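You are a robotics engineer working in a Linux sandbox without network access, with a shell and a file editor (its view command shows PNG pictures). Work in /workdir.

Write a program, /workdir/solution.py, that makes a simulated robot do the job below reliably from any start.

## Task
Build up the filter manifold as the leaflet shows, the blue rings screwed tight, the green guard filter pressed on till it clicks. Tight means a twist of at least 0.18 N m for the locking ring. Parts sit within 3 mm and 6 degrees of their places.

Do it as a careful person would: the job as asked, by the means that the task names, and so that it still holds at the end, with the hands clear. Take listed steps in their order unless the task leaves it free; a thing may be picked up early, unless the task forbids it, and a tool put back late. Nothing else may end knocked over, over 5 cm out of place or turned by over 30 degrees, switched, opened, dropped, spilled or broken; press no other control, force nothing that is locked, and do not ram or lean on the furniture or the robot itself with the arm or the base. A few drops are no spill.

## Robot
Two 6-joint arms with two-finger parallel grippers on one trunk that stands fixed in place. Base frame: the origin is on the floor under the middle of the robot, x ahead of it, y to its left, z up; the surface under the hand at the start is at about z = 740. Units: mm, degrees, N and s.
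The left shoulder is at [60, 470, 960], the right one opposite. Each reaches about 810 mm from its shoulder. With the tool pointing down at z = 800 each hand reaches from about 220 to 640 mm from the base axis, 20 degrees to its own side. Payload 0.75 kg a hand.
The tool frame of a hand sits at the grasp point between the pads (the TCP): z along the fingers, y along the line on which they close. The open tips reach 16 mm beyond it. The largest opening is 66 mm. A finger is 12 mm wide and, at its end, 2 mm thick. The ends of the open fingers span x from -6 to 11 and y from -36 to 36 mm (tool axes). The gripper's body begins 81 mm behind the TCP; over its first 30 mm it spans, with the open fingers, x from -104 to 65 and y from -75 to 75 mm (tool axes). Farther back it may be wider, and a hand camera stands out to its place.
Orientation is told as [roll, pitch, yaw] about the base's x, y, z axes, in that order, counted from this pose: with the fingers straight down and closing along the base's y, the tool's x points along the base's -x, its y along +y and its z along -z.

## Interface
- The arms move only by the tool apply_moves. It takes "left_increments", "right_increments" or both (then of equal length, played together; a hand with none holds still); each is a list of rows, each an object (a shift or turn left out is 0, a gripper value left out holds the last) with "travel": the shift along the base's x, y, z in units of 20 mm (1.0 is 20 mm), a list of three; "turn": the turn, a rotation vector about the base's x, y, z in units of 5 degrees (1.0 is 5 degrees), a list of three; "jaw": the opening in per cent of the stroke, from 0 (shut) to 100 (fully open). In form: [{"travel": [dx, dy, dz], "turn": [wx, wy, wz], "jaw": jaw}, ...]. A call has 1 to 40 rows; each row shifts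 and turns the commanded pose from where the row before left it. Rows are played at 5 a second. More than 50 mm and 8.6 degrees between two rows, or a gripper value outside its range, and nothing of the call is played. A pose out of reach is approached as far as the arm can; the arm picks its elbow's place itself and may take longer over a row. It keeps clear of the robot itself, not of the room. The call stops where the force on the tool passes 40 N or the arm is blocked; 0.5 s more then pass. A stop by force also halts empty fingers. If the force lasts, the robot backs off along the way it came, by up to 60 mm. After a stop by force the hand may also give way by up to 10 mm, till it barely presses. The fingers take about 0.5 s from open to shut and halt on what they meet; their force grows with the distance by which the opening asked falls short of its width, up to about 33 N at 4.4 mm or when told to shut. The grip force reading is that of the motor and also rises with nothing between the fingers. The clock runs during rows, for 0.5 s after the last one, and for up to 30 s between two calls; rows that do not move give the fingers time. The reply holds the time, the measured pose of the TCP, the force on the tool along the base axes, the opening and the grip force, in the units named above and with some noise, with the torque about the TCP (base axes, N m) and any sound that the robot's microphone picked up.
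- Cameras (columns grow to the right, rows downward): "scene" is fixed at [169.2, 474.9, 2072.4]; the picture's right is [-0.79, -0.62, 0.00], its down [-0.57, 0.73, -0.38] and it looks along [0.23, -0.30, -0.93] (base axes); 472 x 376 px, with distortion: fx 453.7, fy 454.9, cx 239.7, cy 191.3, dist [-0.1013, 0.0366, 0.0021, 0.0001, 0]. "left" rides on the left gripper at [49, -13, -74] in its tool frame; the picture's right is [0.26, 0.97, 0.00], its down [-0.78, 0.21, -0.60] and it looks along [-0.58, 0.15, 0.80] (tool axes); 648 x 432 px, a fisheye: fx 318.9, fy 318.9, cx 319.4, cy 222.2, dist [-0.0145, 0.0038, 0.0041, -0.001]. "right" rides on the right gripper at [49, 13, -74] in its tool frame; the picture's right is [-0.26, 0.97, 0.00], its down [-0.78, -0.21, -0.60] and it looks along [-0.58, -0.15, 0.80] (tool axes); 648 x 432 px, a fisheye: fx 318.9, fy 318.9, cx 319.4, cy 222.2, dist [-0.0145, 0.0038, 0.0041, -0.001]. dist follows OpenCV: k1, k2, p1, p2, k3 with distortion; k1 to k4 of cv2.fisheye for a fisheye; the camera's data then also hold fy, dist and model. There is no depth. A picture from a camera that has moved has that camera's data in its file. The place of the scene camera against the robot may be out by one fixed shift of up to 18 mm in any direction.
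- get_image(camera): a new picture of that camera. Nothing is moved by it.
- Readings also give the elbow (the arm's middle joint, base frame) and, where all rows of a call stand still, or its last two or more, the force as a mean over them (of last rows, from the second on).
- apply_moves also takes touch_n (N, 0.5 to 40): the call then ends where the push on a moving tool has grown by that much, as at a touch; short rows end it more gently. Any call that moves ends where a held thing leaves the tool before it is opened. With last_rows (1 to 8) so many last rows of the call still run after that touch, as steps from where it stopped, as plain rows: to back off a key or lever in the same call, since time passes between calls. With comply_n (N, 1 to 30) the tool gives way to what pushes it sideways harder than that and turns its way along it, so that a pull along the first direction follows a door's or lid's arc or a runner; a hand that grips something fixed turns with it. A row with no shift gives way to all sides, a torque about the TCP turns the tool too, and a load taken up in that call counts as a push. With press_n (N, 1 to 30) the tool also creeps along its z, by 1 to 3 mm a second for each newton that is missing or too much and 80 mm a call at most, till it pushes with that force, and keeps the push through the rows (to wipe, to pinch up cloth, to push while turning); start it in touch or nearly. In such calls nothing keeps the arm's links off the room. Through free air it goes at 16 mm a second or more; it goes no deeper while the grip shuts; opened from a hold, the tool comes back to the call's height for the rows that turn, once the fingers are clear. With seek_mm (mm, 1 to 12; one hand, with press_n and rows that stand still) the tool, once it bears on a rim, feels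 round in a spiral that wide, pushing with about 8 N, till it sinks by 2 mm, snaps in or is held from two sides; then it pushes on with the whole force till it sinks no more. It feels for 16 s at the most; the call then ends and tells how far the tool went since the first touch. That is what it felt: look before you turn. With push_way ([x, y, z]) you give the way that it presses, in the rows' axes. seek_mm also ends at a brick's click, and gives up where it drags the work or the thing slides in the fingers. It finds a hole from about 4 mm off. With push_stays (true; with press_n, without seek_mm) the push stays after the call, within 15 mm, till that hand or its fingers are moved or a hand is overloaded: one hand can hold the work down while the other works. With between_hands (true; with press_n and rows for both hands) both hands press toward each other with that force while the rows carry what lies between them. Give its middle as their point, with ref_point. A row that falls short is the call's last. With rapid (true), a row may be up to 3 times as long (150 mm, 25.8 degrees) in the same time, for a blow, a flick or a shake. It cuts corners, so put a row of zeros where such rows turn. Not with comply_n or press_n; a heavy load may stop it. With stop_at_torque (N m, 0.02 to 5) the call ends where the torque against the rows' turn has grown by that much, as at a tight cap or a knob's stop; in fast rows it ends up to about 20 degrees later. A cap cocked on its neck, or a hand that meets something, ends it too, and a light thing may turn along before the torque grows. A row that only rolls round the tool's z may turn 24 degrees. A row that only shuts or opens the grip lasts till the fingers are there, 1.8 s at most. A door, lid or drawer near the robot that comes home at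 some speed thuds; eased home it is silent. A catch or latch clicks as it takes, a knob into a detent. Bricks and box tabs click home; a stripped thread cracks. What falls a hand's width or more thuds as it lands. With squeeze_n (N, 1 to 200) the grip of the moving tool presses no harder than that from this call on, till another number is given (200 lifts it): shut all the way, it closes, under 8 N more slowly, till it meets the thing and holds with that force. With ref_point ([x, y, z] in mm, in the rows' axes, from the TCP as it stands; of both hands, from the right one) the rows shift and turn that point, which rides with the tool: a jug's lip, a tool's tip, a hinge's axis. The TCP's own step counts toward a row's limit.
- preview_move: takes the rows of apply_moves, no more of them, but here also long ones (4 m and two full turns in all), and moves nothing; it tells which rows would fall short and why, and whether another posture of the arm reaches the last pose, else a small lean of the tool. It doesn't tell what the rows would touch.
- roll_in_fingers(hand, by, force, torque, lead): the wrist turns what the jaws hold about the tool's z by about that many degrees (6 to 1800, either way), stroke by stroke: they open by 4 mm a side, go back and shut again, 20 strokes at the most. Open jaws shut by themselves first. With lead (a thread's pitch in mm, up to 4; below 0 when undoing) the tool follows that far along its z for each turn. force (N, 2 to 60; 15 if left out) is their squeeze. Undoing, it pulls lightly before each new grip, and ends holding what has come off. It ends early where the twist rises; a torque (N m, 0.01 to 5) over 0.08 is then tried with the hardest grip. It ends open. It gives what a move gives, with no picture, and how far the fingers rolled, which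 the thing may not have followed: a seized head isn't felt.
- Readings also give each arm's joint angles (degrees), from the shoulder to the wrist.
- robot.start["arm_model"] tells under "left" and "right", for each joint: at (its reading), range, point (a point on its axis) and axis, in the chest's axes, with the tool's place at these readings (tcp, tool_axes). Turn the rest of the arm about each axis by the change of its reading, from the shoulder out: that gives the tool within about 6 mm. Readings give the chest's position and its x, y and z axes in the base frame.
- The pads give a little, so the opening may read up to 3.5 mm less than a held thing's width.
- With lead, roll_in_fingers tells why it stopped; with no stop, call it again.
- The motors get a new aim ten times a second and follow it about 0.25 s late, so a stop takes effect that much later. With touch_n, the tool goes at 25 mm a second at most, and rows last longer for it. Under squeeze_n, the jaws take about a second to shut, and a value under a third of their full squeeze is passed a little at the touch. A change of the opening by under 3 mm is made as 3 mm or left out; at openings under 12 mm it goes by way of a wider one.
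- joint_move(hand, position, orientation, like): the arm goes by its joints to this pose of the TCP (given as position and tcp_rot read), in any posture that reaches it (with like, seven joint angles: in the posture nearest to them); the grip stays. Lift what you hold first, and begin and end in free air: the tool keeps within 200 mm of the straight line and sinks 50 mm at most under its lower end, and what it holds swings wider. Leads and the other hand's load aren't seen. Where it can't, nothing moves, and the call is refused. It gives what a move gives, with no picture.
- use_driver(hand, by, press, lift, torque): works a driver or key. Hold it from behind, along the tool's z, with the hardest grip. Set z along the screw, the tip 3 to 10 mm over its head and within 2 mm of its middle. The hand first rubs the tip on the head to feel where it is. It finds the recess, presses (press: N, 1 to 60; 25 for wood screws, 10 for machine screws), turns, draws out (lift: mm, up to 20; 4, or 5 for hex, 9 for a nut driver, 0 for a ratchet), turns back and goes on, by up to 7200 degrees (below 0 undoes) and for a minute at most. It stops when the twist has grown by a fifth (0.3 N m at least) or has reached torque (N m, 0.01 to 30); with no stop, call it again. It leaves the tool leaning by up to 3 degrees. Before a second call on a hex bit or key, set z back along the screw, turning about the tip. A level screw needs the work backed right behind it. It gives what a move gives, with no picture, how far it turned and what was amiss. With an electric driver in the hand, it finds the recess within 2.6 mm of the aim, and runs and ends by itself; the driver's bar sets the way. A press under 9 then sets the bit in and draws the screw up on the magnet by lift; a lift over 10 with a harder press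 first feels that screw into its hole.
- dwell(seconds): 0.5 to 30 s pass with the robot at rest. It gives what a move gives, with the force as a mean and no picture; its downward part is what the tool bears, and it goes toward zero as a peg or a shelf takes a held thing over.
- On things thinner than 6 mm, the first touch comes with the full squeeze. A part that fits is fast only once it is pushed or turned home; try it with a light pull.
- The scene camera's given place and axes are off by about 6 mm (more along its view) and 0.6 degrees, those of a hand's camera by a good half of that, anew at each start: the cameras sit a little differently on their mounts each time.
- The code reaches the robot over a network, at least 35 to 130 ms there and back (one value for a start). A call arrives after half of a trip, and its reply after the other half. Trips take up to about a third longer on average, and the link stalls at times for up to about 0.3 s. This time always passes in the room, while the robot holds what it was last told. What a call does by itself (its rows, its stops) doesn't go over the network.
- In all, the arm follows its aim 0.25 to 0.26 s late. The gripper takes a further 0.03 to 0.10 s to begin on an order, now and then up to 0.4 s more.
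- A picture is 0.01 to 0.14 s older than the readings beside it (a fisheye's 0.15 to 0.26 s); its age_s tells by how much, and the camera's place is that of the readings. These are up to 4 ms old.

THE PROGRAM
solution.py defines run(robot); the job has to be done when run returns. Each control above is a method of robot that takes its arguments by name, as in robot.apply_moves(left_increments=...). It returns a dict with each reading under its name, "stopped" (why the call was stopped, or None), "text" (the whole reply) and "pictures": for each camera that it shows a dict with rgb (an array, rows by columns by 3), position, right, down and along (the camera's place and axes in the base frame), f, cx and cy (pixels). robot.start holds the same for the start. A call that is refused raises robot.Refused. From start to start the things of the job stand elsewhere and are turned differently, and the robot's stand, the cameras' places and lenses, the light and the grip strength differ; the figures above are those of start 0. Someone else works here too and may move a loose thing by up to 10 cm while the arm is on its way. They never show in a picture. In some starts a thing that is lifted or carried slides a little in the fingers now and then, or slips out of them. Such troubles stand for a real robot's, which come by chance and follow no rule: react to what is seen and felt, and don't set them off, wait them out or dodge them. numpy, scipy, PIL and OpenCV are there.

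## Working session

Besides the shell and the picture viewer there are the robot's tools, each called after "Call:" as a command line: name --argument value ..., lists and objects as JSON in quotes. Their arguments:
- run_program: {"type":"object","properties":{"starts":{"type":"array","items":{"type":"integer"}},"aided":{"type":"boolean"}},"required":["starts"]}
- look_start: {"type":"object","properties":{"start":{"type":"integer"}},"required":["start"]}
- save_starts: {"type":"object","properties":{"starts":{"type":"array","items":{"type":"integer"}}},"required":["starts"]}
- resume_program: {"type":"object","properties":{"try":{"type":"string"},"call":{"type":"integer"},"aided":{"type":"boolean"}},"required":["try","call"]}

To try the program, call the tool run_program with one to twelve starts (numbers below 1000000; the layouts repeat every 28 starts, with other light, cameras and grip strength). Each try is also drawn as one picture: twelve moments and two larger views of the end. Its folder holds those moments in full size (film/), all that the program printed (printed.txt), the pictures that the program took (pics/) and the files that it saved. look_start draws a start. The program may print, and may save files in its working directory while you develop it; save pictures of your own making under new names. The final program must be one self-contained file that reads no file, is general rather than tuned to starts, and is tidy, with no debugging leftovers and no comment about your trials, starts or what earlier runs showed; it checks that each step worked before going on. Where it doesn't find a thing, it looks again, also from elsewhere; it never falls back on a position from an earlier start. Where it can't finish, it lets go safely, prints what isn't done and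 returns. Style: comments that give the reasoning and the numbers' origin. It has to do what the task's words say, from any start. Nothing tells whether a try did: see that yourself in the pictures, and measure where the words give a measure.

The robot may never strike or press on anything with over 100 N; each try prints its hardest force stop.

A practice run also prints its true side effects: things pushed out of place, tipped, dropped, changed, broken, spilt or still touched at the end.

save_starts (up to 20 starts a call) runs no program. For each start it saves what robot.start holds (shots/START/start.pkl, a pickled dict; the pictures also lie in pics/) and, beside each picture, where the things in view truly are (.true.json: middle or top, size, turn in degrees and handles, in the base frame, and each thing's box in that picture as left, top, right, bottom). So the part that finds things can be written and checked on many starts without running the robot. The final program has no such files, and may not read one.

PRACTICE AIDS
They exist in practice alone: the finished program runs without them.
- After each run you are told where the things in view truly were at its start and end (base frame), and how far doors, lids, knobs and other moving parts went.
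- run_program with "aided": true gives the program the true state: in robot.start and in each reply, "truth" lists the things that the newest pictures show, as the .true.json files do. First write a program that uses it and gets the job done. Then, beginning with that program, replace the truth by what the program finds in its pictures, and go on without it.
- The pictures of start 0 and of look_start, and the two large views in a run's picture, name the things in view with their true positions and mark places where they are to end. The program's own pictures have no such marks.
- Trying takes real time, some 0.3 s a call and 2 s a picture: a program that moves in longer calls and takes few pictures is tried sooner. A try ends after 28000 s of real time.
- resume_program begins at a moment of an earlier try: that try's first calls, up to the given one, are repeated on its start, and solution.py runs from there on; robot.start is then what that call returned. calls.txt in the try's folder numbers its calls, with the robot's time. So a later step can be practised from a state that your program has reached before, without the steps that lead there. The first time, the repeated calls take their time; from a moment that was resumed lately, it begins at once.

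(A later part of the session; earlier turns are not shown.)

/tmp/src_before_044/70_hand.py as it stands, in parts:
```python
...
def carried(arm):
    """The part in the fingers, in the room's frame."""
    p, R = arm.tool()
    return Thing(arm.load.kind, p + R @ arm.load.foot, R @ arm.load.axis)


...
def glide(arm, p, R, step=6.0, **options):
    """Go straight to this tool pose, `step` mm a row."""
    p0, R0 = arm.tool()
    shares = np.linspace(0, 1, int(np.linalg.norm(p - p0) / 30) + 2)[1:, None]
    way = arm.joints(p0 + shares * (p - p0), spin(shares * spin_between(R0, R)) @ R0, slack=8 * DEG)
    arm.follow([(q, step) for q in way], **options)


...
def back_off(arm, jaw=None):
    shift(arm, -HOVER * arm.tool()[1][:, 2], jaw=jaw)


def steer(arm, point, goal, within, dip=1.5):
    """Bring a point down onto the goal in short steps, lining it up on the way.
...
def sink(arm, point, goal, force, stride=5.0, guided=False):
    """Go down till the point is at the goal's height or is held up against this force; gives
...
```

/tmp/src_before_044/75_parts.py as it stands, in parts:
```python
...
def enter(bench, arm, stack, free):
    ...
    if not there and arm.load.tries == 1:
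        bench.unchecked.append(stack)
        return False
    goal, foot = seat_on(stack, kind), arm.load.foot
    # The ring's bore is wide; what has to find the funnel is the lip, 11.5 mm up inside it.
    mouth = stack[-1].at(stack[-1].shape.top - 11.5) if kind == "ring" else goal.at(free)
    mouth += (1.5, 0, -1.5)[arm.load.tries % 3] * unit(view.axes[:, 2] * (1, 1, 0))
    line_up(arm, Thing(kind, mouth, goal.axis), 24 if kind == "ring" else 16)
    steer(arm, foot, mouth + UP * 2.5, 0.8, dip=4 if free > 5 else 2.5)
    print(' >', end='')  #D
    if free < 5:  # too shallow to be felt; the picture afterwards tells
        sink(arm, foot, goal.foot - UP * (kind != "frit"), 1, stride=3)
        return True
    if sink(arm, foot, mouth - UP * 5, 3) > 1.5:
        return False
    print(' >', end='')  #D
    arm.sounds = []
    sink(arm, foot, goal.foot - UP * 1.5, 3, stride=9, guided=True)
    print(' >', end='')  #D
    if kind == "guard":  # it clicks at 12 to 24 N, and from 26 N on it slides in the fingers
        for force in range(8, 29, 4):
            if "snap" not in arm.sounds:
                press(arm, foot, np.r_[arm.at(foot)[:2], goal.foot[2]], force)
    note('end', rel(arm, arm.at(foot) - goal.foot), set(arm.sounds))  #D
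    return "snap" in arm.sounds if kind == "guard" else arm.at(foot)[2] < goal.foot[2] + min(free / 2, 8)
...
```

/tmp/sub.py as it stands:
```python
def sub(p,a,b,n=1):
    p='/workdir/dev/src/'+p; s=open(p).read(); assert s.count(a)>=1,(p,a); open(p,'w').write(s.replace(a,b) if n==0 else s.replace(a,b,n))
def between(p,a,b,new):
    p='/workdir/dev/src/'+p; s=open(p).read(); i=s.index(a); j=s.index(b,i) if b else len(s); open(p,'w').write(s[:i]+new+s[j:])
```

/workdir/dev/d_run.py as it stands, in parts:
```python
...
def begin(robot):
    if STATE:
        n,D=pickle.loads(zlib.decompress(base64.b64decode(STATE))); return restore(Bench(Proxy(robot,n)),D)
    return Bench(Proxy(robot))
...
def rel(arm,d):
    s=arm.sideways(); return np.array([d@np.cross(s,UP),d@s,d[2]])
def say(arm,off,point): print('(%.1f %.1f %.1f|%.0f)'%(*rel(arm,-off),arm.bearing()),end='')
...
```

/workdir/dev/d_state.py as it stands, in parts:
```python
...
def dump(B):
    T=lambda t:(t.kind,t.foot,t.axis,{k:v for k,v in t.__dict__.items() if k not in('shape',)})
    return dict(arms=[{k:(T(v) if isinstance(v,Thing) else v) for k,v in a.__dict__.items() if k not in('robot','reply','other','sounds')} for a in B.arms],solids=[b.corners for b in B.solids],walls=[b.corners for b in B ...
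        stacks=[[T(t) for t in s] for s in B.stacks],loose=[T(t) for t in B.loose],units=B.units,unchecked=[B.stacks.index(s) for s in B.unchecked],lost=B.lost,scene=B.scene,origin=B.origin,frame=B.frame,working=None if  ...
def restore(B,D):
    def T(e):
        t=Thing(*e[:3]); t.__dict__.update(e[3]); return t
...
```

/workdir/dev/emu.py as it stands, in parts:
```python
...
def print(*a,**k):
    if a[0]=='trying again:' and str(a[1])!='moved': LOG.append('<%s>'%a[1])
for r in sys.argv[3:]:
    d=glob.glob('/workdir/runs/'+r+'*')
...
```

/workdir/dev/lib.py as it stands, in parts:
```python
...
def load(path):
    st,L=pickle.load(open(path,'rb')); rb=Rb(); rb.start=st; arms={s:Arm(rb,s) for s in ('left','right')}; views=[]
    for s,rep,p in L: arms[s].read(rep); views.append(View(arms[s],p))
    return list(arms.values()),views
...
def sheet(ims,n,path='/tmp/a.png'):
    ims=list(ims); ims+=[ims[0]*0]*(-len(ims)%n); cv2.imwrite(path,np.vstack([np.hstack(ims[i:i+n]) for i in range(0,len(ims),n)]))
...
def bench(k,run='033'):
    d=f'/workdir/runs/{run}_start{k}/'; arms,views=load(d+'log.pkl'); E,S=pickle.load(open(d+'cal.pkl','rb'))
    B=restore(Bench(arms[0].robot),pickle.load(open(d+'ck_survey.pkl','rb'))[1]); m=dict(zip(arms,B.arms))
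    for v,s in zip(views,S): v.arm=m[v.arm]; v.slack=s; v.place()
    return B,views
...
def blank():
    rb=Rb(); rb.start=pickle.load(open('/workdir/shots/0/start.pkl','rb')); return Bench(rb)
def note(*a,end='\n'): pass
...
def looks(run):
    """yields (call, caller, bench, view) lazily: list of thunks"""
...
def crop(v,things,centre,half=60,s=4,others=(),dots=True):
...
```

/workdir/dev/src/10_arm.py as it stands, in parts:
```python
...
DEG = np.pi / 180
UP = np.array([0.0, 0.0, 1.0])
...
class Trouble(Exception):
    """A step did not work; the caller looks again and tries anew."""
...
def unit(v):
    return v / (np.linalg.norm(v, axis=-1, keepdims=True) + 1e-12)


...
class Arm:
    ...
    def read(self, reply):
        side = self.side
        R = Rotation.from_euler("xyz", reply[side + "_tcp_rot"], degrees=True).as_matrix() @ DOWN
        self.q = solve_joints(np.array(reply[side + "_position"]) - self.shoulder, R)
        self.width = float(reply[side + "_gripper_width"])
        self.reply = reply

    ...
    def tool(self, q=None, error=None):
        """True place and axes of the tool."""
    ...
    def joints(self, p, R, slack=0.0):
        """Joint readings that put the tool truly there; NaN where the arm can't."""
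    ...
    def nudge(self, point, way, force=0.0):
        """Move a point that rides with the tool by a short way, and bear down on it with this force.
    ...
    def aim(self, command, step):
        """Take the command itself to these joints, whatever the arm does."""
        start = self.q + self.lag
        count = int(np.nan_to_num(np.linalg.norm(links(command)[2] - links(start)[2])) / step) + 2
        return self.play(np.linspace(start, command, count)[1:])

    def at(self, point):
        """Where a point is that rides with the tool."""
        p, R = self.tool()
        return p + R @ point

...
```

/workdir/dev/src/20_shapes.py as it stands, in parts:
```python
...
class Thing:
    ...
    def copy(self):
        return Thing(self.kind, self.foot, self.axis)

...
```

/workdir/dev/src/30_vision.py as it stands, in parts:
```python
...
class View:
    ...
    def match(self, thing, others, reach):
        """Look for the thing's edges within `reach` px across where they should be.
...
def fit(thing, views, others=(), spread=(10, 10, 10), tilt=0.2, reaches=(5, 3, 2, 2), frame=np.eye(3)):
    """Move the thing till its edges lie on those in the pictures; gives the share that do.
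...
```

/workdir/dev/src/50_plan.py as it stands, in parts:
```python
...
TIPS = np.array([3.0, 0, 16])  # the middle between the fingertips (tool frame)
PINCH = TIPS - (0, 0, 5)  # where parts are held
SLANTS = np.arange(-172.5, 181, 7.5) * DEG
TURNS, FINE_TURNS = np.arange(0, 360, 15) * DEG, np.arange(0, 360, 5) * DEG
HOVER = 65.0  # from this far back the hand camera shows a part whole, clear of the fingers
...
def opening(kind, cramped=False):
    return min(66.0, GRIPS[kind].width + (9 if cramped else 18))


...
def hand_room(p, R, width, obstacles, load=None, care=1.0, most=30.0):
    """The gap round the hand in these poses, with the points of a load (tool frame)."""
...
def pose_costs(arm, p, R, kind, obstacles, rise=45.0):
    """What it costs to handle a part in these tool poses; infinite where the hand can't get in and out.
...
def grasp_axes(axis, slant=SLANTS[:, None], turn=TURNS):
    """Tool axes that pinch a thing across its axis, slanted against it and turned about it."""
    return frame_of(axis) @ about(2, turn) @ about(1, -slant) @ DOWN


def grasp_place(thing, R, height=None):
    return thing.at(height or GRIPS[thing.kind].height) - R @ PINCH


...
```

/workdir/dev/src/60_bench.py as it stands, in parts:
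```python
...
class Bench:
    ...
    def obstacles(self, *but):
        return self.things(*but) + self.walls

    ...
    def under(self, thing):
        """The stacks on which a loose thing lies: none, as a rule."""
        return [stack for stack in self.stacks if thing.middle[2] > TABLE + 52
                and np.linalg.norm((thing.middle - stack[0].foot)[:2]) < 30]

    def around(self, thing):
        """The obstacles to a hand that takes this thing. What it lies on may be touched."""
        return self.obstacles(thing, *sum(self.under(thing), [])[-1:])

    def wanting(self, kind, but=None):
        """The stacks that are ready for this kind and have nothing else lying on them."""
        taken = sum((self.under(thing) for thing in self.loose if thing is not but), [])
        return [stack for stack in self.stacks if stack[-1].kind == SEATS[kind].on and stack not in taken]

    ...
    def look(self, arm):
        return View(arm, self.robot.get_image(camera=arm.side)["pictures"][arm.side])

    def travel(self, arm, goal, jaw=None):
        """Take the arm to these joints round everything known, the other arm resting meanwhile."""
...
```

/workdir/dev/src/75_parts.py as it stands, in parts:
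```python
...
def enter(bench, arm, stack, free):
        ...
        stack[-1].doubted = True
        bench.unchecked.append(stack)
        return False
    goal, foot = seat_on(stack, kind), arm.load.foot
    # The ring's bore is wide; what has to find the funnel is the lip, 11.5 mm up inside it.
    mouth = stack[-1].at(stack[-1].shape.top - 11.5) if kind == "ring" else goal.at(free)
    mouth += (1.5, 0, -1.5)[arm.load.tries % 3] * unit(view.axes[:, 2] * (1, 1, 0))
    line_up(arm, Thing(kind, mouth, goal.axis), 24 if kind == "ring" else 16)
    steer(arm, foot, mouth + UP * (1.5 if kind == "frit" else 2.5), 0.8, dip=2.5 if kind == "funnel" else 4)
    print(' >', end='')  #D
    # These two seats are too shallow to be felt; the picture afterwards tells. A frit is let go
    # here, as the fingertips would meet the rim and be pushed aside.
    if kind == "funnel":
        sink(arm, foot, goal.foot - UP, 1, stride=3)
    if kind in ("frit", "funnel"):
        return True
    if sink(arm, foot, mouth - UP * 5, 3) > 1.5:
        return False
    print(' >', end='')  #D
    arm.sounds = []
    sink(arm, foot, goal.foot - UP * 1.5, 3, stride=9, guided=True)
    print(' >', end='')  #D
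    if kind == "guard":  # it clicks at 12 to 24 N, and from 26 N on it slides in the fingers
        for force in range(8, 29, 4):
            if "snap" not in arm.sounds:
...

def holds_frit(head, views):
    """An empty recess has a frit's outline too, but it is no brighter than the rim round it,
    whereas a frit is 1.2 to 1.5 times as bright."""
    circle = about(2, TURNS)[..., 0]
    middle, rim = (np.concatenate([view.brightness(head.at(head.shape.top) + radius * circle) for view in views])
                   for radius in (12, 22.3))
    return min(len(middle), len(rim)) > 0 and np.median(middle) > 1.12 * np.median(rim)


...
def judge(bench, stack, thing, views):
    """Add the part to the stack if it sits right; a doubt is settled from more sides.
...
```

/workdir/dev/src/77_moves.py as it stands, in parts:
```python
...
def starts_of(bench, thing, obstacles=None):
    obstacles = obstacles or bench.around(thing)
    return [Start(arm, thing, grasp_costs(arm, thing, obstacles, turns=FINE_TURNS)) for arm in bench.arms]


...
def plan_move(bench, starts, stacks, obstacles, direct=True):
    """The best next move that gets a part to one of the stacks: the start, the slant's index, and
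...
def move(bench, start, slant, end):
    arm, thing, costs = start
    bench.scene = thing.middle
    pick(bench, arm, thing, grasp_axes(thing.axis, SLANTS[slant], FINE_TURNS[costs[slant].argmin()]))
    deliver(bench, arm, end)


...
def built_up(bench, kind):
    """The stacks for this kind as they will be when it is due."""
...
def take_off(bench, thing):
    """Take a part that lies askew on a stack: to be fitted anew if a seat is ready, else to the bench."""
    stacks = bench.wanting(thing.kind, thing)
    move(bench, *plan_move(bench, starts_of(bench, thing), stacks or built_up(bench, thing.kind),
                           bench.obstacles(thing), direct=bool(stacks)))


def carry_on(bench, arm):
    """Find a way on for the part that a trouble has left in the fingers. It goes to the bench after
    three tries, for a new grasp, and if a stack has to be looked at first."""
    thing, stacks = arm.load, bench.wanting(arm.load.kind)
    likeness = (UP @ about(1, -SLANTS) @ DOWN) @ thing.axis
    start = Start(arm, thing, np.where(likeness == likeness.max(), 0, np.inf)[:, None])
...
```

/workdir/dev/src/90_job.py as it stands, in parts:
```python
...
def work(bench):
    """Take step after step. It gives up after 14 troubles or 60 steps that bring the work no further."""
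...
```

View /tmp/a.png

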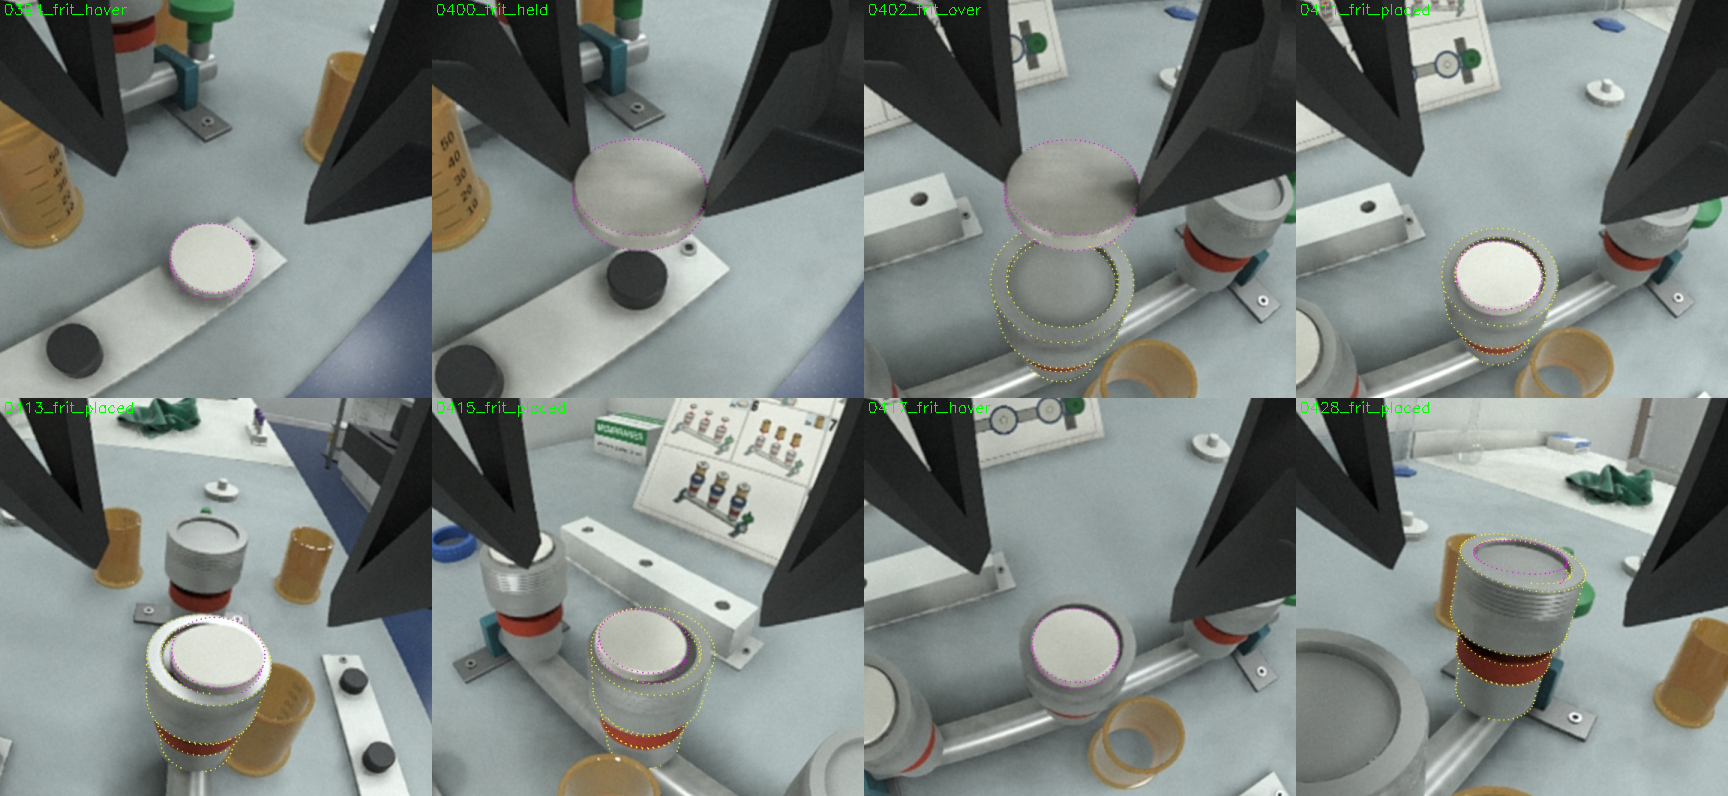

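```bash
cd /workdir/dev; cat calls.py; python3 calls.py 045_start63 402 412;  python3 calls.py 045_start63 418 424
```

```text
import sys,glob,pickle,numpy as np
np.set_printoptions(precision=1,suppress=True,linewidth=220)
L=pickle.load(open(glob.glob(f'/workdir/runs/{sys.argv[1]}*/calls.pkl')[0],'rb')); a,b=int(sys.argv[2]),int(sys.argv[3])
cmd={}
for n,k,kw,rep in L:
    if not cmd and n>=a-1 and 'left_position' in rep:
        for s in('left','right'): cmd[s]=np.array(rep[s+'_position'])
    if a<=n<=b and cmd:
        if k!='apply_moves': print(n,k,kw); continue
        s='left' if 'left_increments' in kw else 'right'; rows=kw[s+'_increments']
        d=sum(np.array(r.get('travel',[0,0,0]))*20. for r in rows); t=sum(np.array(r.get('turn',[0,0,0]))*5. for r in rows)
        cmd[s]=cmd[s]+d; p=np.array(rep[s+'_position'])
        print(n,s[0],len(rows),'d',d,'t',t.round(),'jaw',rows[0].get('jaw') and round(rows[0]['jaw']),'p',p,'c-p',cmd[s]-p,'F',np.array(rep[s+'_contact_force']).round(),'q',np.array(rep[s+'_joint angles'])[[0,1,3,4,5,6]],'w',rep[s+'_gripper_width'],rep['stopped'] or '',rep.get('heard') or '')
402 get_image {'camera': 'left'}
403 l 6 d [ -2.7   2.2 -29.5] t [-0. -0. -0.] jaw None p [489.1  91.2 886.6] c-p [-0.9  1.  -9. ] F [ 1. -1.  5.] q [41.8 36.7 70.3 -1.3 56.1 -4.9] w 34.3  
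404 l 2 d [ -0.4   0.6 -12. ] t [0. 0. 0.] jaw None p [488.   91.4 874.8] c-p [-0.2  1.4 -9.2] F [ 1. -1.  4.] q [41.9 37.3 71.5 -1.3 54.2 -4.9] w 34.3  
405 l 1 d [ 0.7  0.6 -3.5] t [0. 0. 0.] jaw None p [488.1  91.4 871.6] c-p [ 0.4  2.  -9.5] F [ 2. -2.  4.] q [41.9 37.4 71.9 -1.3 53.7 -5. ] w 34.3  
406 l 1 d [-0.1 -0.3 -1.2] t [0. 0. 0.] jaw None p [487.8  91.7 869. ] c-p [ 0.6  1.4 -8.1] F [-0.  1.  3.] q [41.9 37.7 71.9 -1.3 53.6 -5. ] w 34.3  
407 l 1 d [ 2.9 -2.7  5.6] t [0. 0. 0.] jaw None p [488.8  91.  870.4] c-p [ 2.5 -0.6 -3.9] F [-11.  10.   0.] q [41.9 38.  71.  -1.3 54.5 -5. ] w 34.3  
408 l 1 d [-0.6 -0.6  6.4] t [-1. -0.  0.] jaw None p [488.9  90.8 871.2] c-p [ 1.8 -1.   1.7] F [ 3. -2. -1.] q [41.9 38.  70.8 -1.3 54.6 -4.9] w 34.3  
409 l 1 d [0. 0. 0.] t [0. 0. 0.] jaw 82 p [489.   90.8 871.2] c-p [ 1.7 -1.   1.7] F [ 2. -2.  0.] q [41.9 38.  70.8 -1.4 54.6 -4.8] w 53.3  
410 l 12 d [-12.6  14.1  63. ] t [ 0. -0.  0.] jaw 82 p [477.  101.9 932.7] c-p [1.1 2.  3.2] F [ 7. -6. -1.] q [41.8 31.  71.  -1.3 61.4 -4.9] w 53.3  
411 get_image {'camera': 'left'}
412 l 13 d [ 16.7  14.2 -25.7] t [ -8.   4. -60.] jaw 100 p [494.5 117.7 912. ] c-p [ 0.3  0.4 -1.8] F [ 4. -2.  2.] q [ 31.2  40.8  59.2  23.3  75.7 -80.4] w 65.9  
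418 l 7 d [  4.   -6.3 -59.7] t [ 0. -2. -1.] jaw None p [485.2  96.  880.5] c-p [  4.   -6.3 -59.7] F [2. 0. 4.] q [42.5 40.6 63.3 -3.7 66.2  1.7] w 54.0  
419 l 2 d [ 4.1 -3.8 -4.7] t [0. 0. 0.] jaw None p [487.4  94.2 870. ] c-p [  5.9  -8.3 -53.9] F [-10.  12.  -0.] q [42.5 42.3 62.2 -3.7 66.2  1.7] w 54.0  
420 l 1 d [ 0.4 -0.5 -3.7] t [0. 0. 0.] jaw None p [487.   94.  866.9] c-p [  6.7  -8.6 -54.5] F [-10.   9.   1.] q [42.6 42.6 62.2 -3.7 66.1  1.7] w 54.0  
421 l 1 d [0. 0. 0.] t [0. 0. 0.] jaw 0.0 p [499.4 104.  869.1] c-p [ -5.7 -18.6 -56.7] F [-8. 12.  1.] q [41.1 42.5 62.  -4.2 65.5  1.5] w 5.5  
422 l 1 d [-0.4  1.5  6.3] t [-0. -0.  0.] jaw None p [498.8 104.2 869.7] c-p [ -5.5 -17.3 -51. ] F [-1.  5. -1.] q [41.2 42.5 62.  -4.2 65.8  1.7] w 5.5  
423 l 1 d [0. 0. 0.] t [0. 0. 0.] jaw 82 p [487.5  91.5 869.4] c-p [  5.8  -4.6 -50.7] F [ 6. -6.  1.] q [42.8 42.5 62.  -4.  65.8  1.7] w 53.8  thud
424 l 8 d [-3.9  3.1 25.2] t [0. 0. 0.] jaw None p [482.5  95.5 888.9] c-p [  6.9  -5.5 -45. ] F [-2.  2. -3.] q [42.8 40.8 61.3 -3.8 69.4  2. ] w 53.8  
```

```bash
cd /workdir/dev; cat /tmp/emu1.txt | tail -4 | cut -c1-300; ls ../runs/045_start63/*.pkl; cat > /tmp/t5.py <<'E'
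exec(open('/workdir/dev/lib.py').read())
f=max(glob.glob('/workdir/runs/045_start63/ck_*.pkl'),key=lambda f:int(f.split('_')[-1][:-4]))
B=restore(blank(),pickle.load(open(f,'rb'))[1])
h=[t for t in B.loose if t.kind=='frit'][0]; print(h.middle,h.axis)
st=sum(B.stacks,[])
for name,obs in (('all',B.obstacles(h)),('noloose',B.obstacles(*B.loose)),('nostack',B.obstacles(h,*st)),('nosolid',B.obstacles(h,*B.solids)),('none',B.walls)):
    for s in starts_of(B,h,obs):
        c=s.costs.min(1); print(name,s.arm.side,' '.join('%.0f:%.0f'%(s/DEG,x) for s,x in zip(SLANTS,c) if np.isfinite(x)))
E
python3 /tmp/t5.py
```

```text
044_start63 67s ok halts 4 
044_start65 47s ok halts 4 
044_start66 40s ok halts 2 
044_start70 51s UNDONE halts 2 fu/l15 B he/r30 B gu/r15 bu/l8 bu/l15 bu/l30 he/l7 he/l8 he/r40 ~ fr/l7 fr/r8 ~ ~ <no hand can take a frit to its place> <no hand can take a frit to its place> <no hand can take a frit to its place> <no hand can take a frit to its place> <no hand can take a frit to its
../runs/045_start63/calls.pkl
../runs/045_start63/ck_338.pkl
../runs/045_start63/ck_366.pkl
../runs/045_start63/ck_392.pkl
../runs/045_start63/ck_428.pkl
../runs/045_start63/ck_432.pkl
../runs/045_start63/ck_436.pkl
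../runs/045_start63/ck_442.pkl
../runs/045_start63/ck_461.pkl
../runs/045_start63/looks.pkl
[580.3  84.1 743. ] [-0.01 -0.03  1.  ]
all left 
all right 
noloose left 
noloose right 
nostack left -30:14 -22:15 -15:42 22:7 30:19
nostack right 
nosolid left 
nosolid right 
none left -45:17 -38:5 -30:5 -22:7 -15:30 22:5 30:4 38:5 45:6 52:7
none right 
```

```bash
cd /workdir/dev; python3 - <<'E'
s=open('emu.py').read()
s=s.replace("""LOG.append('<%s>'%a[1])
""","""
        LOG.append('<%s>'%a[1]) if '<%s>'%a[1] not in LOG else None
        pickle.dump((0,dump(B)),open('/tmp/dead_%s_%d.pkl'%(d[-11:],seed),'wb'))
""")
open('emu.py','w').write(s)
E
export OMP_NUM_THREADS=1; python3 emu.py 1 0.25 042_start47 x | cut -c1-100 & python3 emu.py 1 0.25 044_start70 x | cut -c1-100; wait; cat > /tmp/t5.py <<'E'
exec(open('/workdir/dev/lib.py').read())
for f,kind in (('/workdir/runs/045_start63/ck_461.pkl','frit'),('/tmp/dead_042_start47_1.pkl','funnel'),('/tmp/dead_044_start70_1.pkl','frit')):
    B=restore(blank(),pickle.load(open(f,'rb'))[1])
    h=[t for t in B.loose if t.kind==kind][0]; print(h.middle,h.axis,B.origin,[len(s) for s in B.stacks])
    st=sum(B.stacks,[])
    for name,obs in (('all',B.obstacles(h)),('noloose',B.obstacles(*B.loose)),('nostack',B.obstacles(h,*st))):
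        print('  ',name,[round(s.costs.min(),1) for s in starts_of(B,h,obs)])
    R=grasp_axes(h.axis,turn=FINE_TURNS); p=grasp_place(h,R); back=R[...,2]
    for arm in B.arms:
      for hv in (65,30):
        ways=np.stack([p,p-hv*back,p+UP*20,p-26*back]); ok=np.isfinite(arm.joints(ways,np.stack([R]*4),slack=3.5*DEG)).all((0,3))&(back[...,2]<-np.cos(75*DEG))
        if ok.any():
            g=np.full(ok.shape,-99.); g[ok]=hand_room(ways[:,ok],R[ok],opening(kind,True),B.obstacles(h),care=0).min(0)
            print('  ',arm.side,hv,' '.join('%.0f:%.1f'%(s/DEG,x) for s,x in zip(SLANTS,g.max(1)) if x>-12))
E
python3 /tmp/t5.py
```

```text
044_start70 43s UNDONE halts 2 fu/l15 B he/r30 B gu/r15 bu/l8 bu/l15 bu/l30 he/l7 he/l8 he/r40 ~ fr/
042_start47 138s UNDONE halts 2 ~ ~ gu/r8 bu/l8 bu/l8 bu/l8 B ~ ~ ~ bu/r23 he/l6 he/r15 ~ he/r48 B h
[580.3  84.1 743. ] [-0.01 -0.03  1.  ] [490.38  93.77 740.  ] [3, 4, 4, 2]
   all [np.float64(inf), np.float64(inf)]
   noloose [np.float64(inf), np.float64(inf)]
   nostack [np.float64(6.6), np.float64(inf)]
   left 65 -38:-11.5 -30:-9.2 -22:-10.5 -15:-10.2 22:-11.0 30:-7.0 38:-9.8 45:-11.5 60:-10.5
   left 30 -30:-9.2 -22:-10.5 -15:-10.2 22:-11.3 30:-7.0 38:-9.8 45:-11.5
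[475.25  20.38 771.  ] [0. 0. 1.] [436.9  47.  740. ] [5, 5, 4, 2]
   all [np.float64(inf), np.float64(inf)]
   noloose [np.float64(inf), np.float64(inf)]
   nostack [np.float64(0.6), np.float64(0.9)]
   left 65 -38:-10.8 -30:-10.5 -15:-11.5 7:-10.8 15:-11.8 22:-10.0 30:-11.0 68:-7.0
   left 30 -38:-11.0 -30:-10.5 -15:-11.5 7:-10.8 15:-11.8 22:-10.0 30:-11.0 68:-7.0
   right 65 
   right 30 
[442.77 126.58 743.3 ] [ 0.01 -0.02  1.  ] [437.14  36.92 740.  ] [4, 3, 4, 2]
   all [np.float64(inf), np.float64(inf)]
   noloose [np.float64(inf), np.float64(inf)]
   nostack [np.float64(1.8), np.float64(inf)]
   left 65 -45:-9.3 -38:-11.0 -30:-10.3 -7:-11.2 0:-11.2 7:-10.5 15:-7.5 22:-8.8 30:-6.0 38:-5.8 45:1.0 52:1.4 60:-3.5
   left 30 -45:-9.3 -38:-11.0 -30:-10.3 -7:-11.2 0:-11.2 7:-10.5 15:-7.5 22:-8.8 30:-6.0 38:-5.8 45:1.0 52:1.4 60:-3.5
   right 65 60:-11.0
   right 30 60:-11.0
```

```bash
cd /workdir/dev; cat > /tmp/e1.py <<'E'
exec(open('/tmp/sub.py').read())
sub('75_parts.py','''    steer(arm, foot, mouth + UP * (1.5 if kind == "frit" else 2.5), 0.8, dip=2.5 if kind == "funnel" else 4)
    print(' >', end='')  #D
    # These two seats are too shallow to be felt; the picture afterwards tells. A frit is let go
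    # here, as the fingertips would meet the rim and be pushed aside.
    if kind == "funnel":
        sink(arm, foot, goal.foot - UP, 1, stride=3)
    if kind in ("frit", "funnel"):
        return True
''','''    steer(arm, foot, mouth + UP * 2.5, 0.8, dip=4 if free > 5 else 2.5)
    print(' >', end='')  #D
    if free < 5:  # too shallow to be felt; the picture afterwards tells
        sink(arm, foot, goal.foot - UP * (kind != "frit"), 1, stride=3)
        print(' >', end='')  #D
        if kind == "frit":  # the fingertips have met the rim, which may have pushed them aside
            steer(arm, foot, np.r_[goal.foot[:2], arm.at(foot)[2] + 0.5], 1.1, dip=2)
        return True
''')
sub('75_parts.py','''def holds_frit(''','''def slide_in(bench, arm, stack, frit, R):
    """Draw a frit off the rim into its recess, with the fingertips on its face. It stops at the
    far wall, so the fingers may go further than needed."""
    face = frit.at(frit.shape.top)
    bench.travel(arm, arm.joints(face - R @ TIPS - HOVER * R[:, 2], R, slack=4 * DEG), jaw=14)
    way = unit((stack[-1].middle - frit.middle) * (1, 1, 0))
    glide(arm, face + UP * 16 - R @ TIPS, R, step=10, rest=False)
    steer(arm, TIPS, face + UP * 6, 2, dip=5)
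    print(' >', end='')  #D
    sink(arm, TIPS, face - UP * 5, 2, stride=3)
    print(' >', end='')  #D
    start = arm.at(TIPS)
    for _ in range(6):
        if (arm.at(TIPS) - start) @ way < 5:
            arm.nudge(TIPS, 2.5 * way - 0.5 * UP, 2)
            say(arm, start - arm.at(TIPS), TIPS)  #D
    note(' slid', (arm.at(TIPS) - start) @ way, rel(arm, way))  #D
    arm.aim(arm.q, 8)
    back_off(arm, 66)
    bench.loose.remove(frit)
    if not judge(bench, stack, frit, [bench.look(arm)]):
        raise Trouble("the frit did not slide in")


def holds_frit(''')
sub('77_moves.py','''    """Take a part that lies askew on a stack: to be fitted anew if a seat is ready, else to the bench."""
    stacks = bench.wanting(thing.kind, thing)
    move(bench, *plan_move(bench, starts_of(bench, thing), stacks or built_up(bench, thing.kind),
                           bench.obstacles(thing), direct=bool(stacks)))''','''    """Take a part that lies askew on a stack: to be fitted anew if a seat is ready, else to the bench.
    A frit that is half in its recess gives the fingers too little to hold, and is slid in instead."""
    stacks, stack = bench.wanting(thing.kind, thing), bench.under(thing)[0]
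    if thing.kind == "frit" and stack in stacks:
        R = grasp_axes(UP, np.radians([[8], [15], [23], [30]]))
        p = thing.at(thing.shape.top) - R @ TIPS
        costs = [pose_costs(arm, p, R, "lid", bench.around(thing)) for arm in bench.arms]
        side, *best = np.unravel_index(np.argmin(costs), np.shape(costs))
        return slide_in(bench, bench.arms[side], stack, thing, R[tuple(best)])
    move(bench, *plan_move(bench, starts_of(bench, thing), stacks or built_up(bench, thing.kind),
                           bench.obstacles(thing), direct=bool(stacks)))''')
E
python3 /tmp/e1.py; cat > /tmp/t8.py <<'E'
exec(open('/workdir/dev/lib.py').read())
L=looks('045_start63'); print([(n,c) for n,c,_,_ in L if 405<n<425])
n,c,D,_=[l for l in L if l[0]==417][0]
print(D['loose'][-1][:3], D['working'])
L=pickle.load(open('/workdir/runs/045_start63/looks.pkl','rb'))
n,c,D2,_=[l for l in looks('045_start63') if l[0]==415][0]
D['arms']=D2['arms']; D['working']=D2['working']
pickle.dump((415,D),open('/tmp/ck_63_415.pkl','wb'))
n,c,D,_=[l for l in looks('044_start66') if l[1]=='reach_for'][-1]; print(n)
print([(n,c) for n,c,_,_ in looks('044_start66') if 420<n<440])
E
python3 /tmp/t8.py; cat > t_some.py <<'E'
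class Enough(Exception): pass
def run(robot):
    global progress
    B=begin(robot); B.robot.B=B; old=progress; count=[0]
    def progress(B,step):
        old(B,step); count[0]+=1
        if count[0]>=NSTEPS: raise Enough
    try: work(B)
    except Enough: pass
    finally: pickle.dump(B.robot.log,open('calls.pkl','wb'))
NSTEPS=2
E
python3 build.py t_some.py /tmp/ck_63_415.pkl
```

```text
[(411, 'mount'), (413, 'view_from'), (415, 'view_from'), (417, 'reach_for')]
('frit', array([487.92,  97.6 , 848.34]), array([ 0.07, -0.07,  0.99])) 0
456
[(426, 'mount'), (428, 'view_from'), (430, 'view_from'), (432, 'reach_for'), (434, 'reach_for'), (436, 'reach_for'), (438, 'reach_for')]
call 415
```

Call:
resume_program --try "045_start63" --call 415

```text
start 63: the program ran to its end; ended at 747 s after 68 calls; force stops 0; side effects: none; picture: runs/046_start63/film.png
truly, at the start (base frame, mm): rubber bung middle [390.0, 257.0, 754.0], turned -138.0 degrees; filter head middle [528.0, 309.0, 765.0], turned 124.0 degrees; frit disc middle [364.0, 165.0, 757.0], turned -90.0 degrees; filter funnel middle [447.0, 75.0, 771.0], turned -68.0 degrees; funnel lid middle [457.0, -319.0, 752.0], turned -32.0 degrees; rubber bung middle [656.0, 388.0, 754.0], turned 60.0 degrees; filter head middle [673.0, 41.0, 773.0], turned 79.0 degrees; frit disc middle [364.0, 95.0, 757.0], turned -90.0 degrees; filter funnel middle [385.0, -103.0, 771.0], turned 62.0 degrees; funnel lid middle [531.0, 124.0, 752.0], turned 33.0 degrees; rubber bung middle [395.0, 386.0, 754.0], turned 30.0 degrees; filter head middle [433.0, 305.0, 765.0], turned 174.0 degrees; frit disc middle [364.0, 25.0, 757.0], turned -90.0 degrees; filter funnel middle [564.0, -99.0, 771.0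], turned -27.0 degrees; funnel lid middle [707.0, -187.0, 752.0], turned 140.0 degrees; locking ring middle [599.0, 508.0, 748.0], turned 27.0 degrees
truly, at the end (base frame, mm): rubber bung middle [489.0, -5.0, 800.0], turned 160.0 degrees; filter head middle [489.0, 96.0, 817.0], turned 135.0 degrees; frit disc middle [489.0, -5.0, 850.0], turned -64.0 degrees; filter funnel middle [447.0, 75.0, 771.0], turned -68.0 degrees; funnel lid middle [457.0, -319.0, 752.0], turned -32.0 degrees; rubber bung middle [489.0, 96.0, 800.0], turned 57.0 degrees; filter head middle [490.0, 194.0, 817.0], turned 88.0 degrees; frit disc middle [490.0, 194.0, 850.0], turned -70.0 degrees; filter funnel middle [385.0, -103.0, 771.0], turned 62.0 degrees; funnel lid middle [351.0, 320.0, 752.0], turned 13.0 degrees; rubber bung middle [490.0, 194.0, 800.0], turned 21.0 degrees; filter head middle [489.0, -5.0, 817.0], turned -92.0 degrees; frit disc middle [489.0, 95.0, 850.0], turned -80.0 degrees; filter funnel middle [564.0, -99.0, 771.0], turned -27.0 degrees; funnel lid middle [707.0, -187.0, 752.0], turned 140.0 degrees; locking ring middle [599.0, 508.0, 748.0], turned 27.0 degrees
(-1.1 0.2 12.0|-0)(-1.2 0.3 2.5|-0)(-0.7 0.1 -0.1|1) >(-0.7 0.1 10.9|1)(0.3 0.2 8.5|1)(1.4 0.3 7.7|3) >(1.0 -0.1 -0.0|1)(2.6 0.1 -1.6|2)(4.7 -0.1 -1.4|4)(6.6 0.1 -1.2|2) slid 6.58 [ 1.  0. -0.]
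 sight head [-0.5 -0.2 -0.3] deg 1.1 0.67 146
PLACED frit [ 0.  -0.  -0.5] deg 2.9 0.82 59 1
== DONE take_off call 429 t 670.5 cpu 1
PLAN frit left [365.1 163.9 757. ] slant 22 cost 7.9 [489.5  -5.7 740.8]
hover [-0.  -0.4 -0.3] deg 0.4 0.65
(-3.6 0.9 12.7|0)(-1.2 -0.8 4.3|-1)(-0.3 -0.1 1.0|0)shut [0.4 0.2 1.6] 34.40
inspect [0.6 0.4 1. ] deg 2.3 0.76 w 34.40
 route [12. -9. 53.  0.  0.  0.] cost 55
inspect [0.8 0.1 0.4] deg 0.6 0.58 w 34.40
 sight head [-1.1  0.   0.3] deg 0.9 0.78 188
(0.3 0.9 15.6|0)(-0.2 1.0 4.9|1)(0.1 0.7 3.5|-4)(-0.8 0.3 -0.5|-3)(0.3 0.2 -0.4|-2) >(0.4 0.3 5.6|-2)(0.0 0.2 3.8|0)(0.7 1.2 2.9|2)(2.0 1.6 2.7|-1)(1.0 1.6 2.8|-3)(1.0 1.6 2.7|-2)(1.0 1.6 2.6|-1)(1.0 1.6 2.7|-0)(0.9 1.6 2.7|-1)(0.9 1.6 2.7|-1)(0.7 1.5 2.7|-0) >(0.7 1.6 -0.5|1)(0.1 1.6 -0.3|1)(-0.0 1.6 -0.2|2)(0.0 1.2 -0.4|2)(-0.1 0.5 -0.1|1) sight head [-0.8  0.4  0.2] deg 1.1 0.79 141
PLACED frit [-1.2 -3.5  1.2] deg 7.2 0.80 69 1
 sight head [0.1 0.1 0.1] deg 0.9 0.79 295
PLACED frit [-1.5 -3.   1.9] deg 7.7 0.81 161 2
 route [ 0. -0. 40.  0. -0. 40.] cost 80
 sight head [-0.1 -0.1 -0.1] deg 0.8 0.73 438
PLACED frit [-1.5 -3.1  1.8] deg 7.0 0.74 239 3
trying again: the frit does not sit right
(-0.6 -1.5 9.5|-0)(-0.6 -1.4 2.0|0)(0.1 -1.2 0.2|-0) >(0.1 -1.2 11.2|-0)(1.3 -0.8 9.3|-0)(1.6 -0.7 9.1|2) >(0.8 0.1 0.4|2)(1.8 0.6 -1.5|3)(3.4 0.8 -1.4|2)(5.1 0.6 -1.4|3)(7.5 0.7 -1.3|3) slid 7.19 [ 0.9  0.4 -0. ]
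 sight head [ 0.4 -0.3 -0.5] deg 0.7 0.61 152
PLACED frit [ 0.   0.4 -0.3] deg 1.6 0.81 59 1
== DONE take_off call 483 t 747.0 cpu 5
```

```bash
cd /workdir/dev; python3 calls.py 046_start63 439 464 | cut -c1-190; cat > /tmp/t8.py <<'E'
exec(open('/workdir/dev/lib.py').read())
ims=[]
for run,calls in (('046_start63',range(436,466)),('045_start63',range(399,412))):
  for n,c,D,get in looks(run):
    if n in calls and c in('inspect','mount'):
        B,arm,v=get(); print(n,c,arm.tool()[1].T.ravel())
        st=min(B.stacks[:3],key=lambda s:np.linalg.norm((s[0].foot-arm.at(PINCH))[:2]))
        if arm.load:
            t=carried(arm); fit(t,[v],spread=(3,3,3)); h=st[2].copy(); fit(h,[v],[t],spread=(2,2,2),tilt=.01)
            print('  free fit',(t.at(6.5)-arm.at(PINCH))@arm.tool()[1],t.axis@arm.tool()[1],t.score,'head',h.foot-st[2].foot,h.axis,h.score)
            if h.score>.4: ims.append(crop(v,[t,h],(t.middle+h.at(66))/2,120,2.5)); ims.append(crop(v,[t,h],(t.middle+h.at(66))/2,120,2.5,dots=False))
        else: ims.append(crop(v,[],st[2].at(66),60,5))
sheet(ims,3)
E
python3 /tmp/t8.py
```

```text
439 get_image {'camera': 'left'}
440 l 5 d [  1.1   1.1 -22.1] t [0. 2. 0.] jaw None p [487.5  -8.4 885.8] c-p [-0.3  0.6 -8. ] F [-1.  1.  3.] q [ 48.   49.6  47.9   0.6  59.8 -15. ] w 34.4  
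441 l 2 d [-0.8 -4.2 -6.6] t [0. 0. 0.] jaw None p [487.3  -8.2 875.1] c-p [-0.9 -3.8 -3.9] F [-12.  13.   1.] q [ 48.   50.6  47.8   0.6  59.6 -15. ] w 34.4  
442 l 1 d [-2.1  1.3  1.7] t [0. 0. 0.] jaw None p [487.2  -8.6 873.7] c-p [-2.9 -2.1 -0.8] F [  7. -10.   1.] q [ 48.1  50.6  48.1   0.6  59.1 -14.9] w 34.4  
443 l 1 d [-0.2  0.3 -3.5] t [0. 0. 0.] jaw None p [486.3  -8.3 869.7] c-p [-2.2 -2.1 -0.3] F [ 8. -9.  2.] q [ 48.1  50.6  48.9   0.6  58.4 -14.8] w 34.4  
444 l 1 d [ 0.5 -0.4 -3.3] t [0. 0. 0.] jaw None p [486.9  -9.1 869.8] c-p [-2.3 -1.7 -3.7] F [ 3. -3.  2.] q [ 48.1  50.6  48.9   0.6  58.1 -14.8] w 34.4  
445 l 1 d [ 1.2 -1.3 -3.1] t [0. 0. 0.] jaw None p [486.7  -8.9 868. ] c-p [-0.9 -3.2 -5. ] F [-9. 10.  2.] q [ 48.1  50.8  48.9   0.6  58.  -14.8] w 34.4  
446 l 1 d [ 0.3 -0.3 -1.8] t [0. 0. 0.] jaw None p [487.8  -8.8 867.1] c-p [-1.7 -3.6 -5.9] F [-12.  12.   3.] q [ 48.1  51.   48.8   0.6  57.9 -14.8] w 34.4  
447 l 1 d [-2.2  1.4  1.1] t [0. 0. 0.] jaw None p [488.8  -9.4 866.9] c-p [-4.9 -1.6 -4.6] F [ 12. -13.   5.] q [ 48.   50.9  49.    0.6  57.3 -14.9] w 34.4  
448 l 1 d [-0.9  0.5  6.4] t [0. 0. 0.] jaw None p [488.3  -8.7 867. ] c-p [-5.3 -1.8  1.7] F [ 7. -8.  1.] q [ 48.   50.9  49.    0.6  57.6 -14.9] w 34.4  
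449 l 1 d [-0.5 -0.4 -5.2] t [0. 0. 0.] jaw None p [488.2  -8.7 866.9] c-p [-5.7 -2.2 -3.4] F [ 14. -14.   4.] q [ 48.   50.8  49.3   0.7  57.3 -14.9] w 34.4  
450 l 1 d [-0.7  0.  -1.1] t [0. 0. 0.] jaw None p [488.2  -8.7 866.8] c-p [-6.4 -2.2 -4.4] F [ 13. -14.   6.] q [ 48.   50.6  49.7   0.7  56.9 -14.9] w 34.4  
451 l 1 d [-0.8 -0.2 -0.3] t [0. 0. 0.] jaw None p [488.1  -8.7 866.9] c-p [-7.1 -2.4 -4.8] F [ 12. -12.   6.] q [ 48.   50.5  49.8   0.7  56.8 -14.9] w 34.4  
452 l 1 d [-0.7 -0.1 -0.3] t [0. 0. 0.] jaw None p [488.1  -8.6 866.9] c-p [-7.8 -2.6 -5.1] F [ 13. -14.   5.] q [ 48.   50.5  49.9   0.7  56.7 -14.9] w 34.4  
453 l 1 d [-0.7 -0.1 -0.5] t [0. 0. 0.] jaw None p [488.   -8.6 866.9] c-p [-8.4 -2.7 -5.6] F [ 12. -12.   5.] q [ 48.   50.5  49.9   0.7  56.7 -14.9] w 34.4  
454 l 1 d [-0.7 -0.1 -1.4] t [0. 0. 0.] jaw None p [487.8  -8.5 866.9] c-p [-8.9 -2.9 -7. ] F [ 13. -14.   6.] q [ 48.   50.2  50.6   0.7  56.1 -14.9] w 34.4  
455 l 1 d [-0.8  0.  -2.2] t [0. 0. 0.] jaw None p [487.7  -8.4 866.9] c-p [-9.6 -3.  -9.2] F [ 14. -12.   7.] q [ 48.   49.9  51.1   0.6  55.6 -14.9] w 34.4  
456 l 1 d [ 0.7 -2.   1.4] t [0. 0. 0.] jaw None p [487.4  -8.  867.1] c-p [-8.6 -5.4 -8. ] F [-6.  8.  2.] q [ 48.   49.9  51.1   0.6  55.8 -14.8] w 34.4  
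457 l 1 d [-0.4 -0.5 -0.3] t [0. 0. 0.] jaw None p [487.3  -7.9 867.2] c-p [-8.9 -6.  -8.4] F [-5.  8.  3.] q [ 48.1  49.9  51.    0.6  55.9 -14.7] w 34.4  
458 l 1 d [-0.9 -0.1 -0.4] t [0. 0. 0.] jaw None p [487.1  -8.2 867. ] c-p [-9.6 -5.8 -8.6] F [-4.  8.  4.] q [ 48.1  49.9  51.    0.6  55.9 -14.6] w 34.4  
459 l 1 d [ 1.6 -1.6  3.4] t [0. 0. 0.] jaw None p [486.7  -8.6 867.3] c-p [-7.6 -7.  -5.5] F [-11.  15.   1.] q [ 48.1  50.3  50.    0.5  57.  -14.4] w 34.4  
460 l 2 d [1.7 0.6 8.3] t [-1. -0.  0.] jaw None p [481.9 -13.9 868.5] c-p [-1.1 -1.1  1.6] F [-2.  0.  0.] q [ 48.8  50.5  49.6   0.5  57.2 -13.7] w 34.4  
461 l 1 d [0. 0. 0.] t [0. 0. 0.] jaw 82 p [481.9 -13.3 868.1] c-p [-1.1 -1.7  2. ] F [  9. -10.   1.] q [ 48.8  50.5  49.6   0.3  57.3 -13.7] w 53.5  
462 l 12 d [-18.9  16.3  60.9] t [-0.  0.  0.] jaw 82 p [462.9   1.3 924.8] c-p [-1.   0.   6.2] F [ 10. -11.   1.] q [ 49.2  41.7  55.1   0.5  60.8 -13.2] w 53.5  
463 get_image {'camera': 'left'}
464 l 11 d [ 18.5  33.6 -31.7] t [-22.   0. -31.] jaw 100 p [482.5  36.9 894.6] c-p [-2.1 -2.   4.7] F [-1.  1. -3.] q [ 34.7  40.6  70.6  46.7  52.6 -81.3] w 65.9  
437 inspect [-0.07  0.93 -0.37  1.    0.08  0.02  0.04 -0.37 -0.93]
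  free fit [0.59 0.38 1.05] [-0.4   0.04 -0.91] 0.7607561641072669 head [-0.92  0.6   0.04] [ 0.02 -0.    1.  ] 0.2725074899704538
439 inspect [-0.44  0.81 -0.4   0.87  0.49  0.05  0.24 -0.32 -0.92]
  free fit [0.69 0.2  0.61] [-0.4   0.05 -0.92] 0.5792843115509184 head [-1.5   0.14  0.3 ] [ 0.01 -0.    1.  ] 0.7484896742755351
463 mount [-0.45  0.8  -0.39  0.86  0.5   0.03  0.22 -0.32 -0.92]
400 inspect [-0.56  0.79 -0.25  0.81  0.58  0.01  0.15 -0.2  -0.97]
  free fit [ 1.5  -0.02  1.63] [-0.24 -0.01 -0.97] 0.6160334474086011 head [-0.97 -0.62  0.4 ] [-0.01  0.01  1.  ] 0.7007813321363725
402 inspect [-0.68  0.68 -0.28  0.71  0.71 -0.    0.2  -0.2  -0.96]
  free fit [1.42 0.08 0.59] [-0.3   0.01 -0.95] 0.6815352411909903 head [-0.21  0.06 -0.38] [ 0.02 -0.01  1.  ] 0.7001578753591704
411 mount [-0.68  0.68 -0.29  0.71  0.71 -0.    0.2  -0.21 -0.96]
```

```bash
cd /workdir/dev; cat > /tmp/t6.py <<'E'
import re,glob,numpy as np,collections
C=collections.Counter(); ex=[]
for f in sorted(glob.glob('/workdir/runs/04[234]_*/printed.txt')):
    kind=None
    for l in open(f):
        m=re.match(r'PLAN (\w+)',l)
        if m: kind=m[1]
        if l.startswith('STROKES'): kind='unit'
        if ' >' in l:
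            for j,seg in enumerate(l.split(' >')[1:]):
                P=np.array(re.findall(r'\((\S+) (\S+) (\S+)\|(\S+?)\)',seg),float)
                if len(P)<2: continue
                run=0
                for a,b in zip(P,P[1:]):
                    if a[2]-b[2]>0.3*np.clip(a[2],2,5):
                        if run: C['resumed',run]+=1
                        if run>=3: ex.append((kind,j,seg[:260]))
                        run=0
                    else: run+=1
                C['ended',run+1]+=1
print(sorted(C.items()))
for e in ex[:12]: print(e)
E
python3 /tmp/t6.py
```

```text
[(('ended', 1), 323), (('ended', 2), 317), (('ended', 3), 45), (('ended', 4), 16), (('ended', 5), 7), (('ended', 6), 11), (('ended', 7), 8), (('ended', 8), 5), (('ended', 9), 4), (('ended', 10), 1), (('ended', 11), 2), (('ended', 12), 3), (('ended', 13), 2), (('ended', 14), 2), (('ended', 15), 1), (('ended', 16), 1), (('ended', 18), 1), (('resumed', 1), 64), (('resumed', 2), 7), (('resumed', 3), 1), (('resumed', 4), 1)]
('lid', 0, '(-0.4 0.5 7.8|-4)(-0.6 -0.9 3.2|-4)(0.3 -1.6 2.7|-2)(0.4 -1.8 2.5|-1)(-0.4 -1.9 2.4|-1)(-0.5 -1.9 2.1|-0)(-1.2 -1.3 -0.8|-0)')
('lid', 1, '(-1.4 -0.5 2.2|-6)(-0.6 -0.4 2.4|-4)(-1.4 -0.4 2.3|-3)(-1.1 -0.4 1.9|-2)(-1.3 -0.4 0.9|-2)(-0.8 -0.4 0.7|1)(-1.1 -0.4 0.8|0)')
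```

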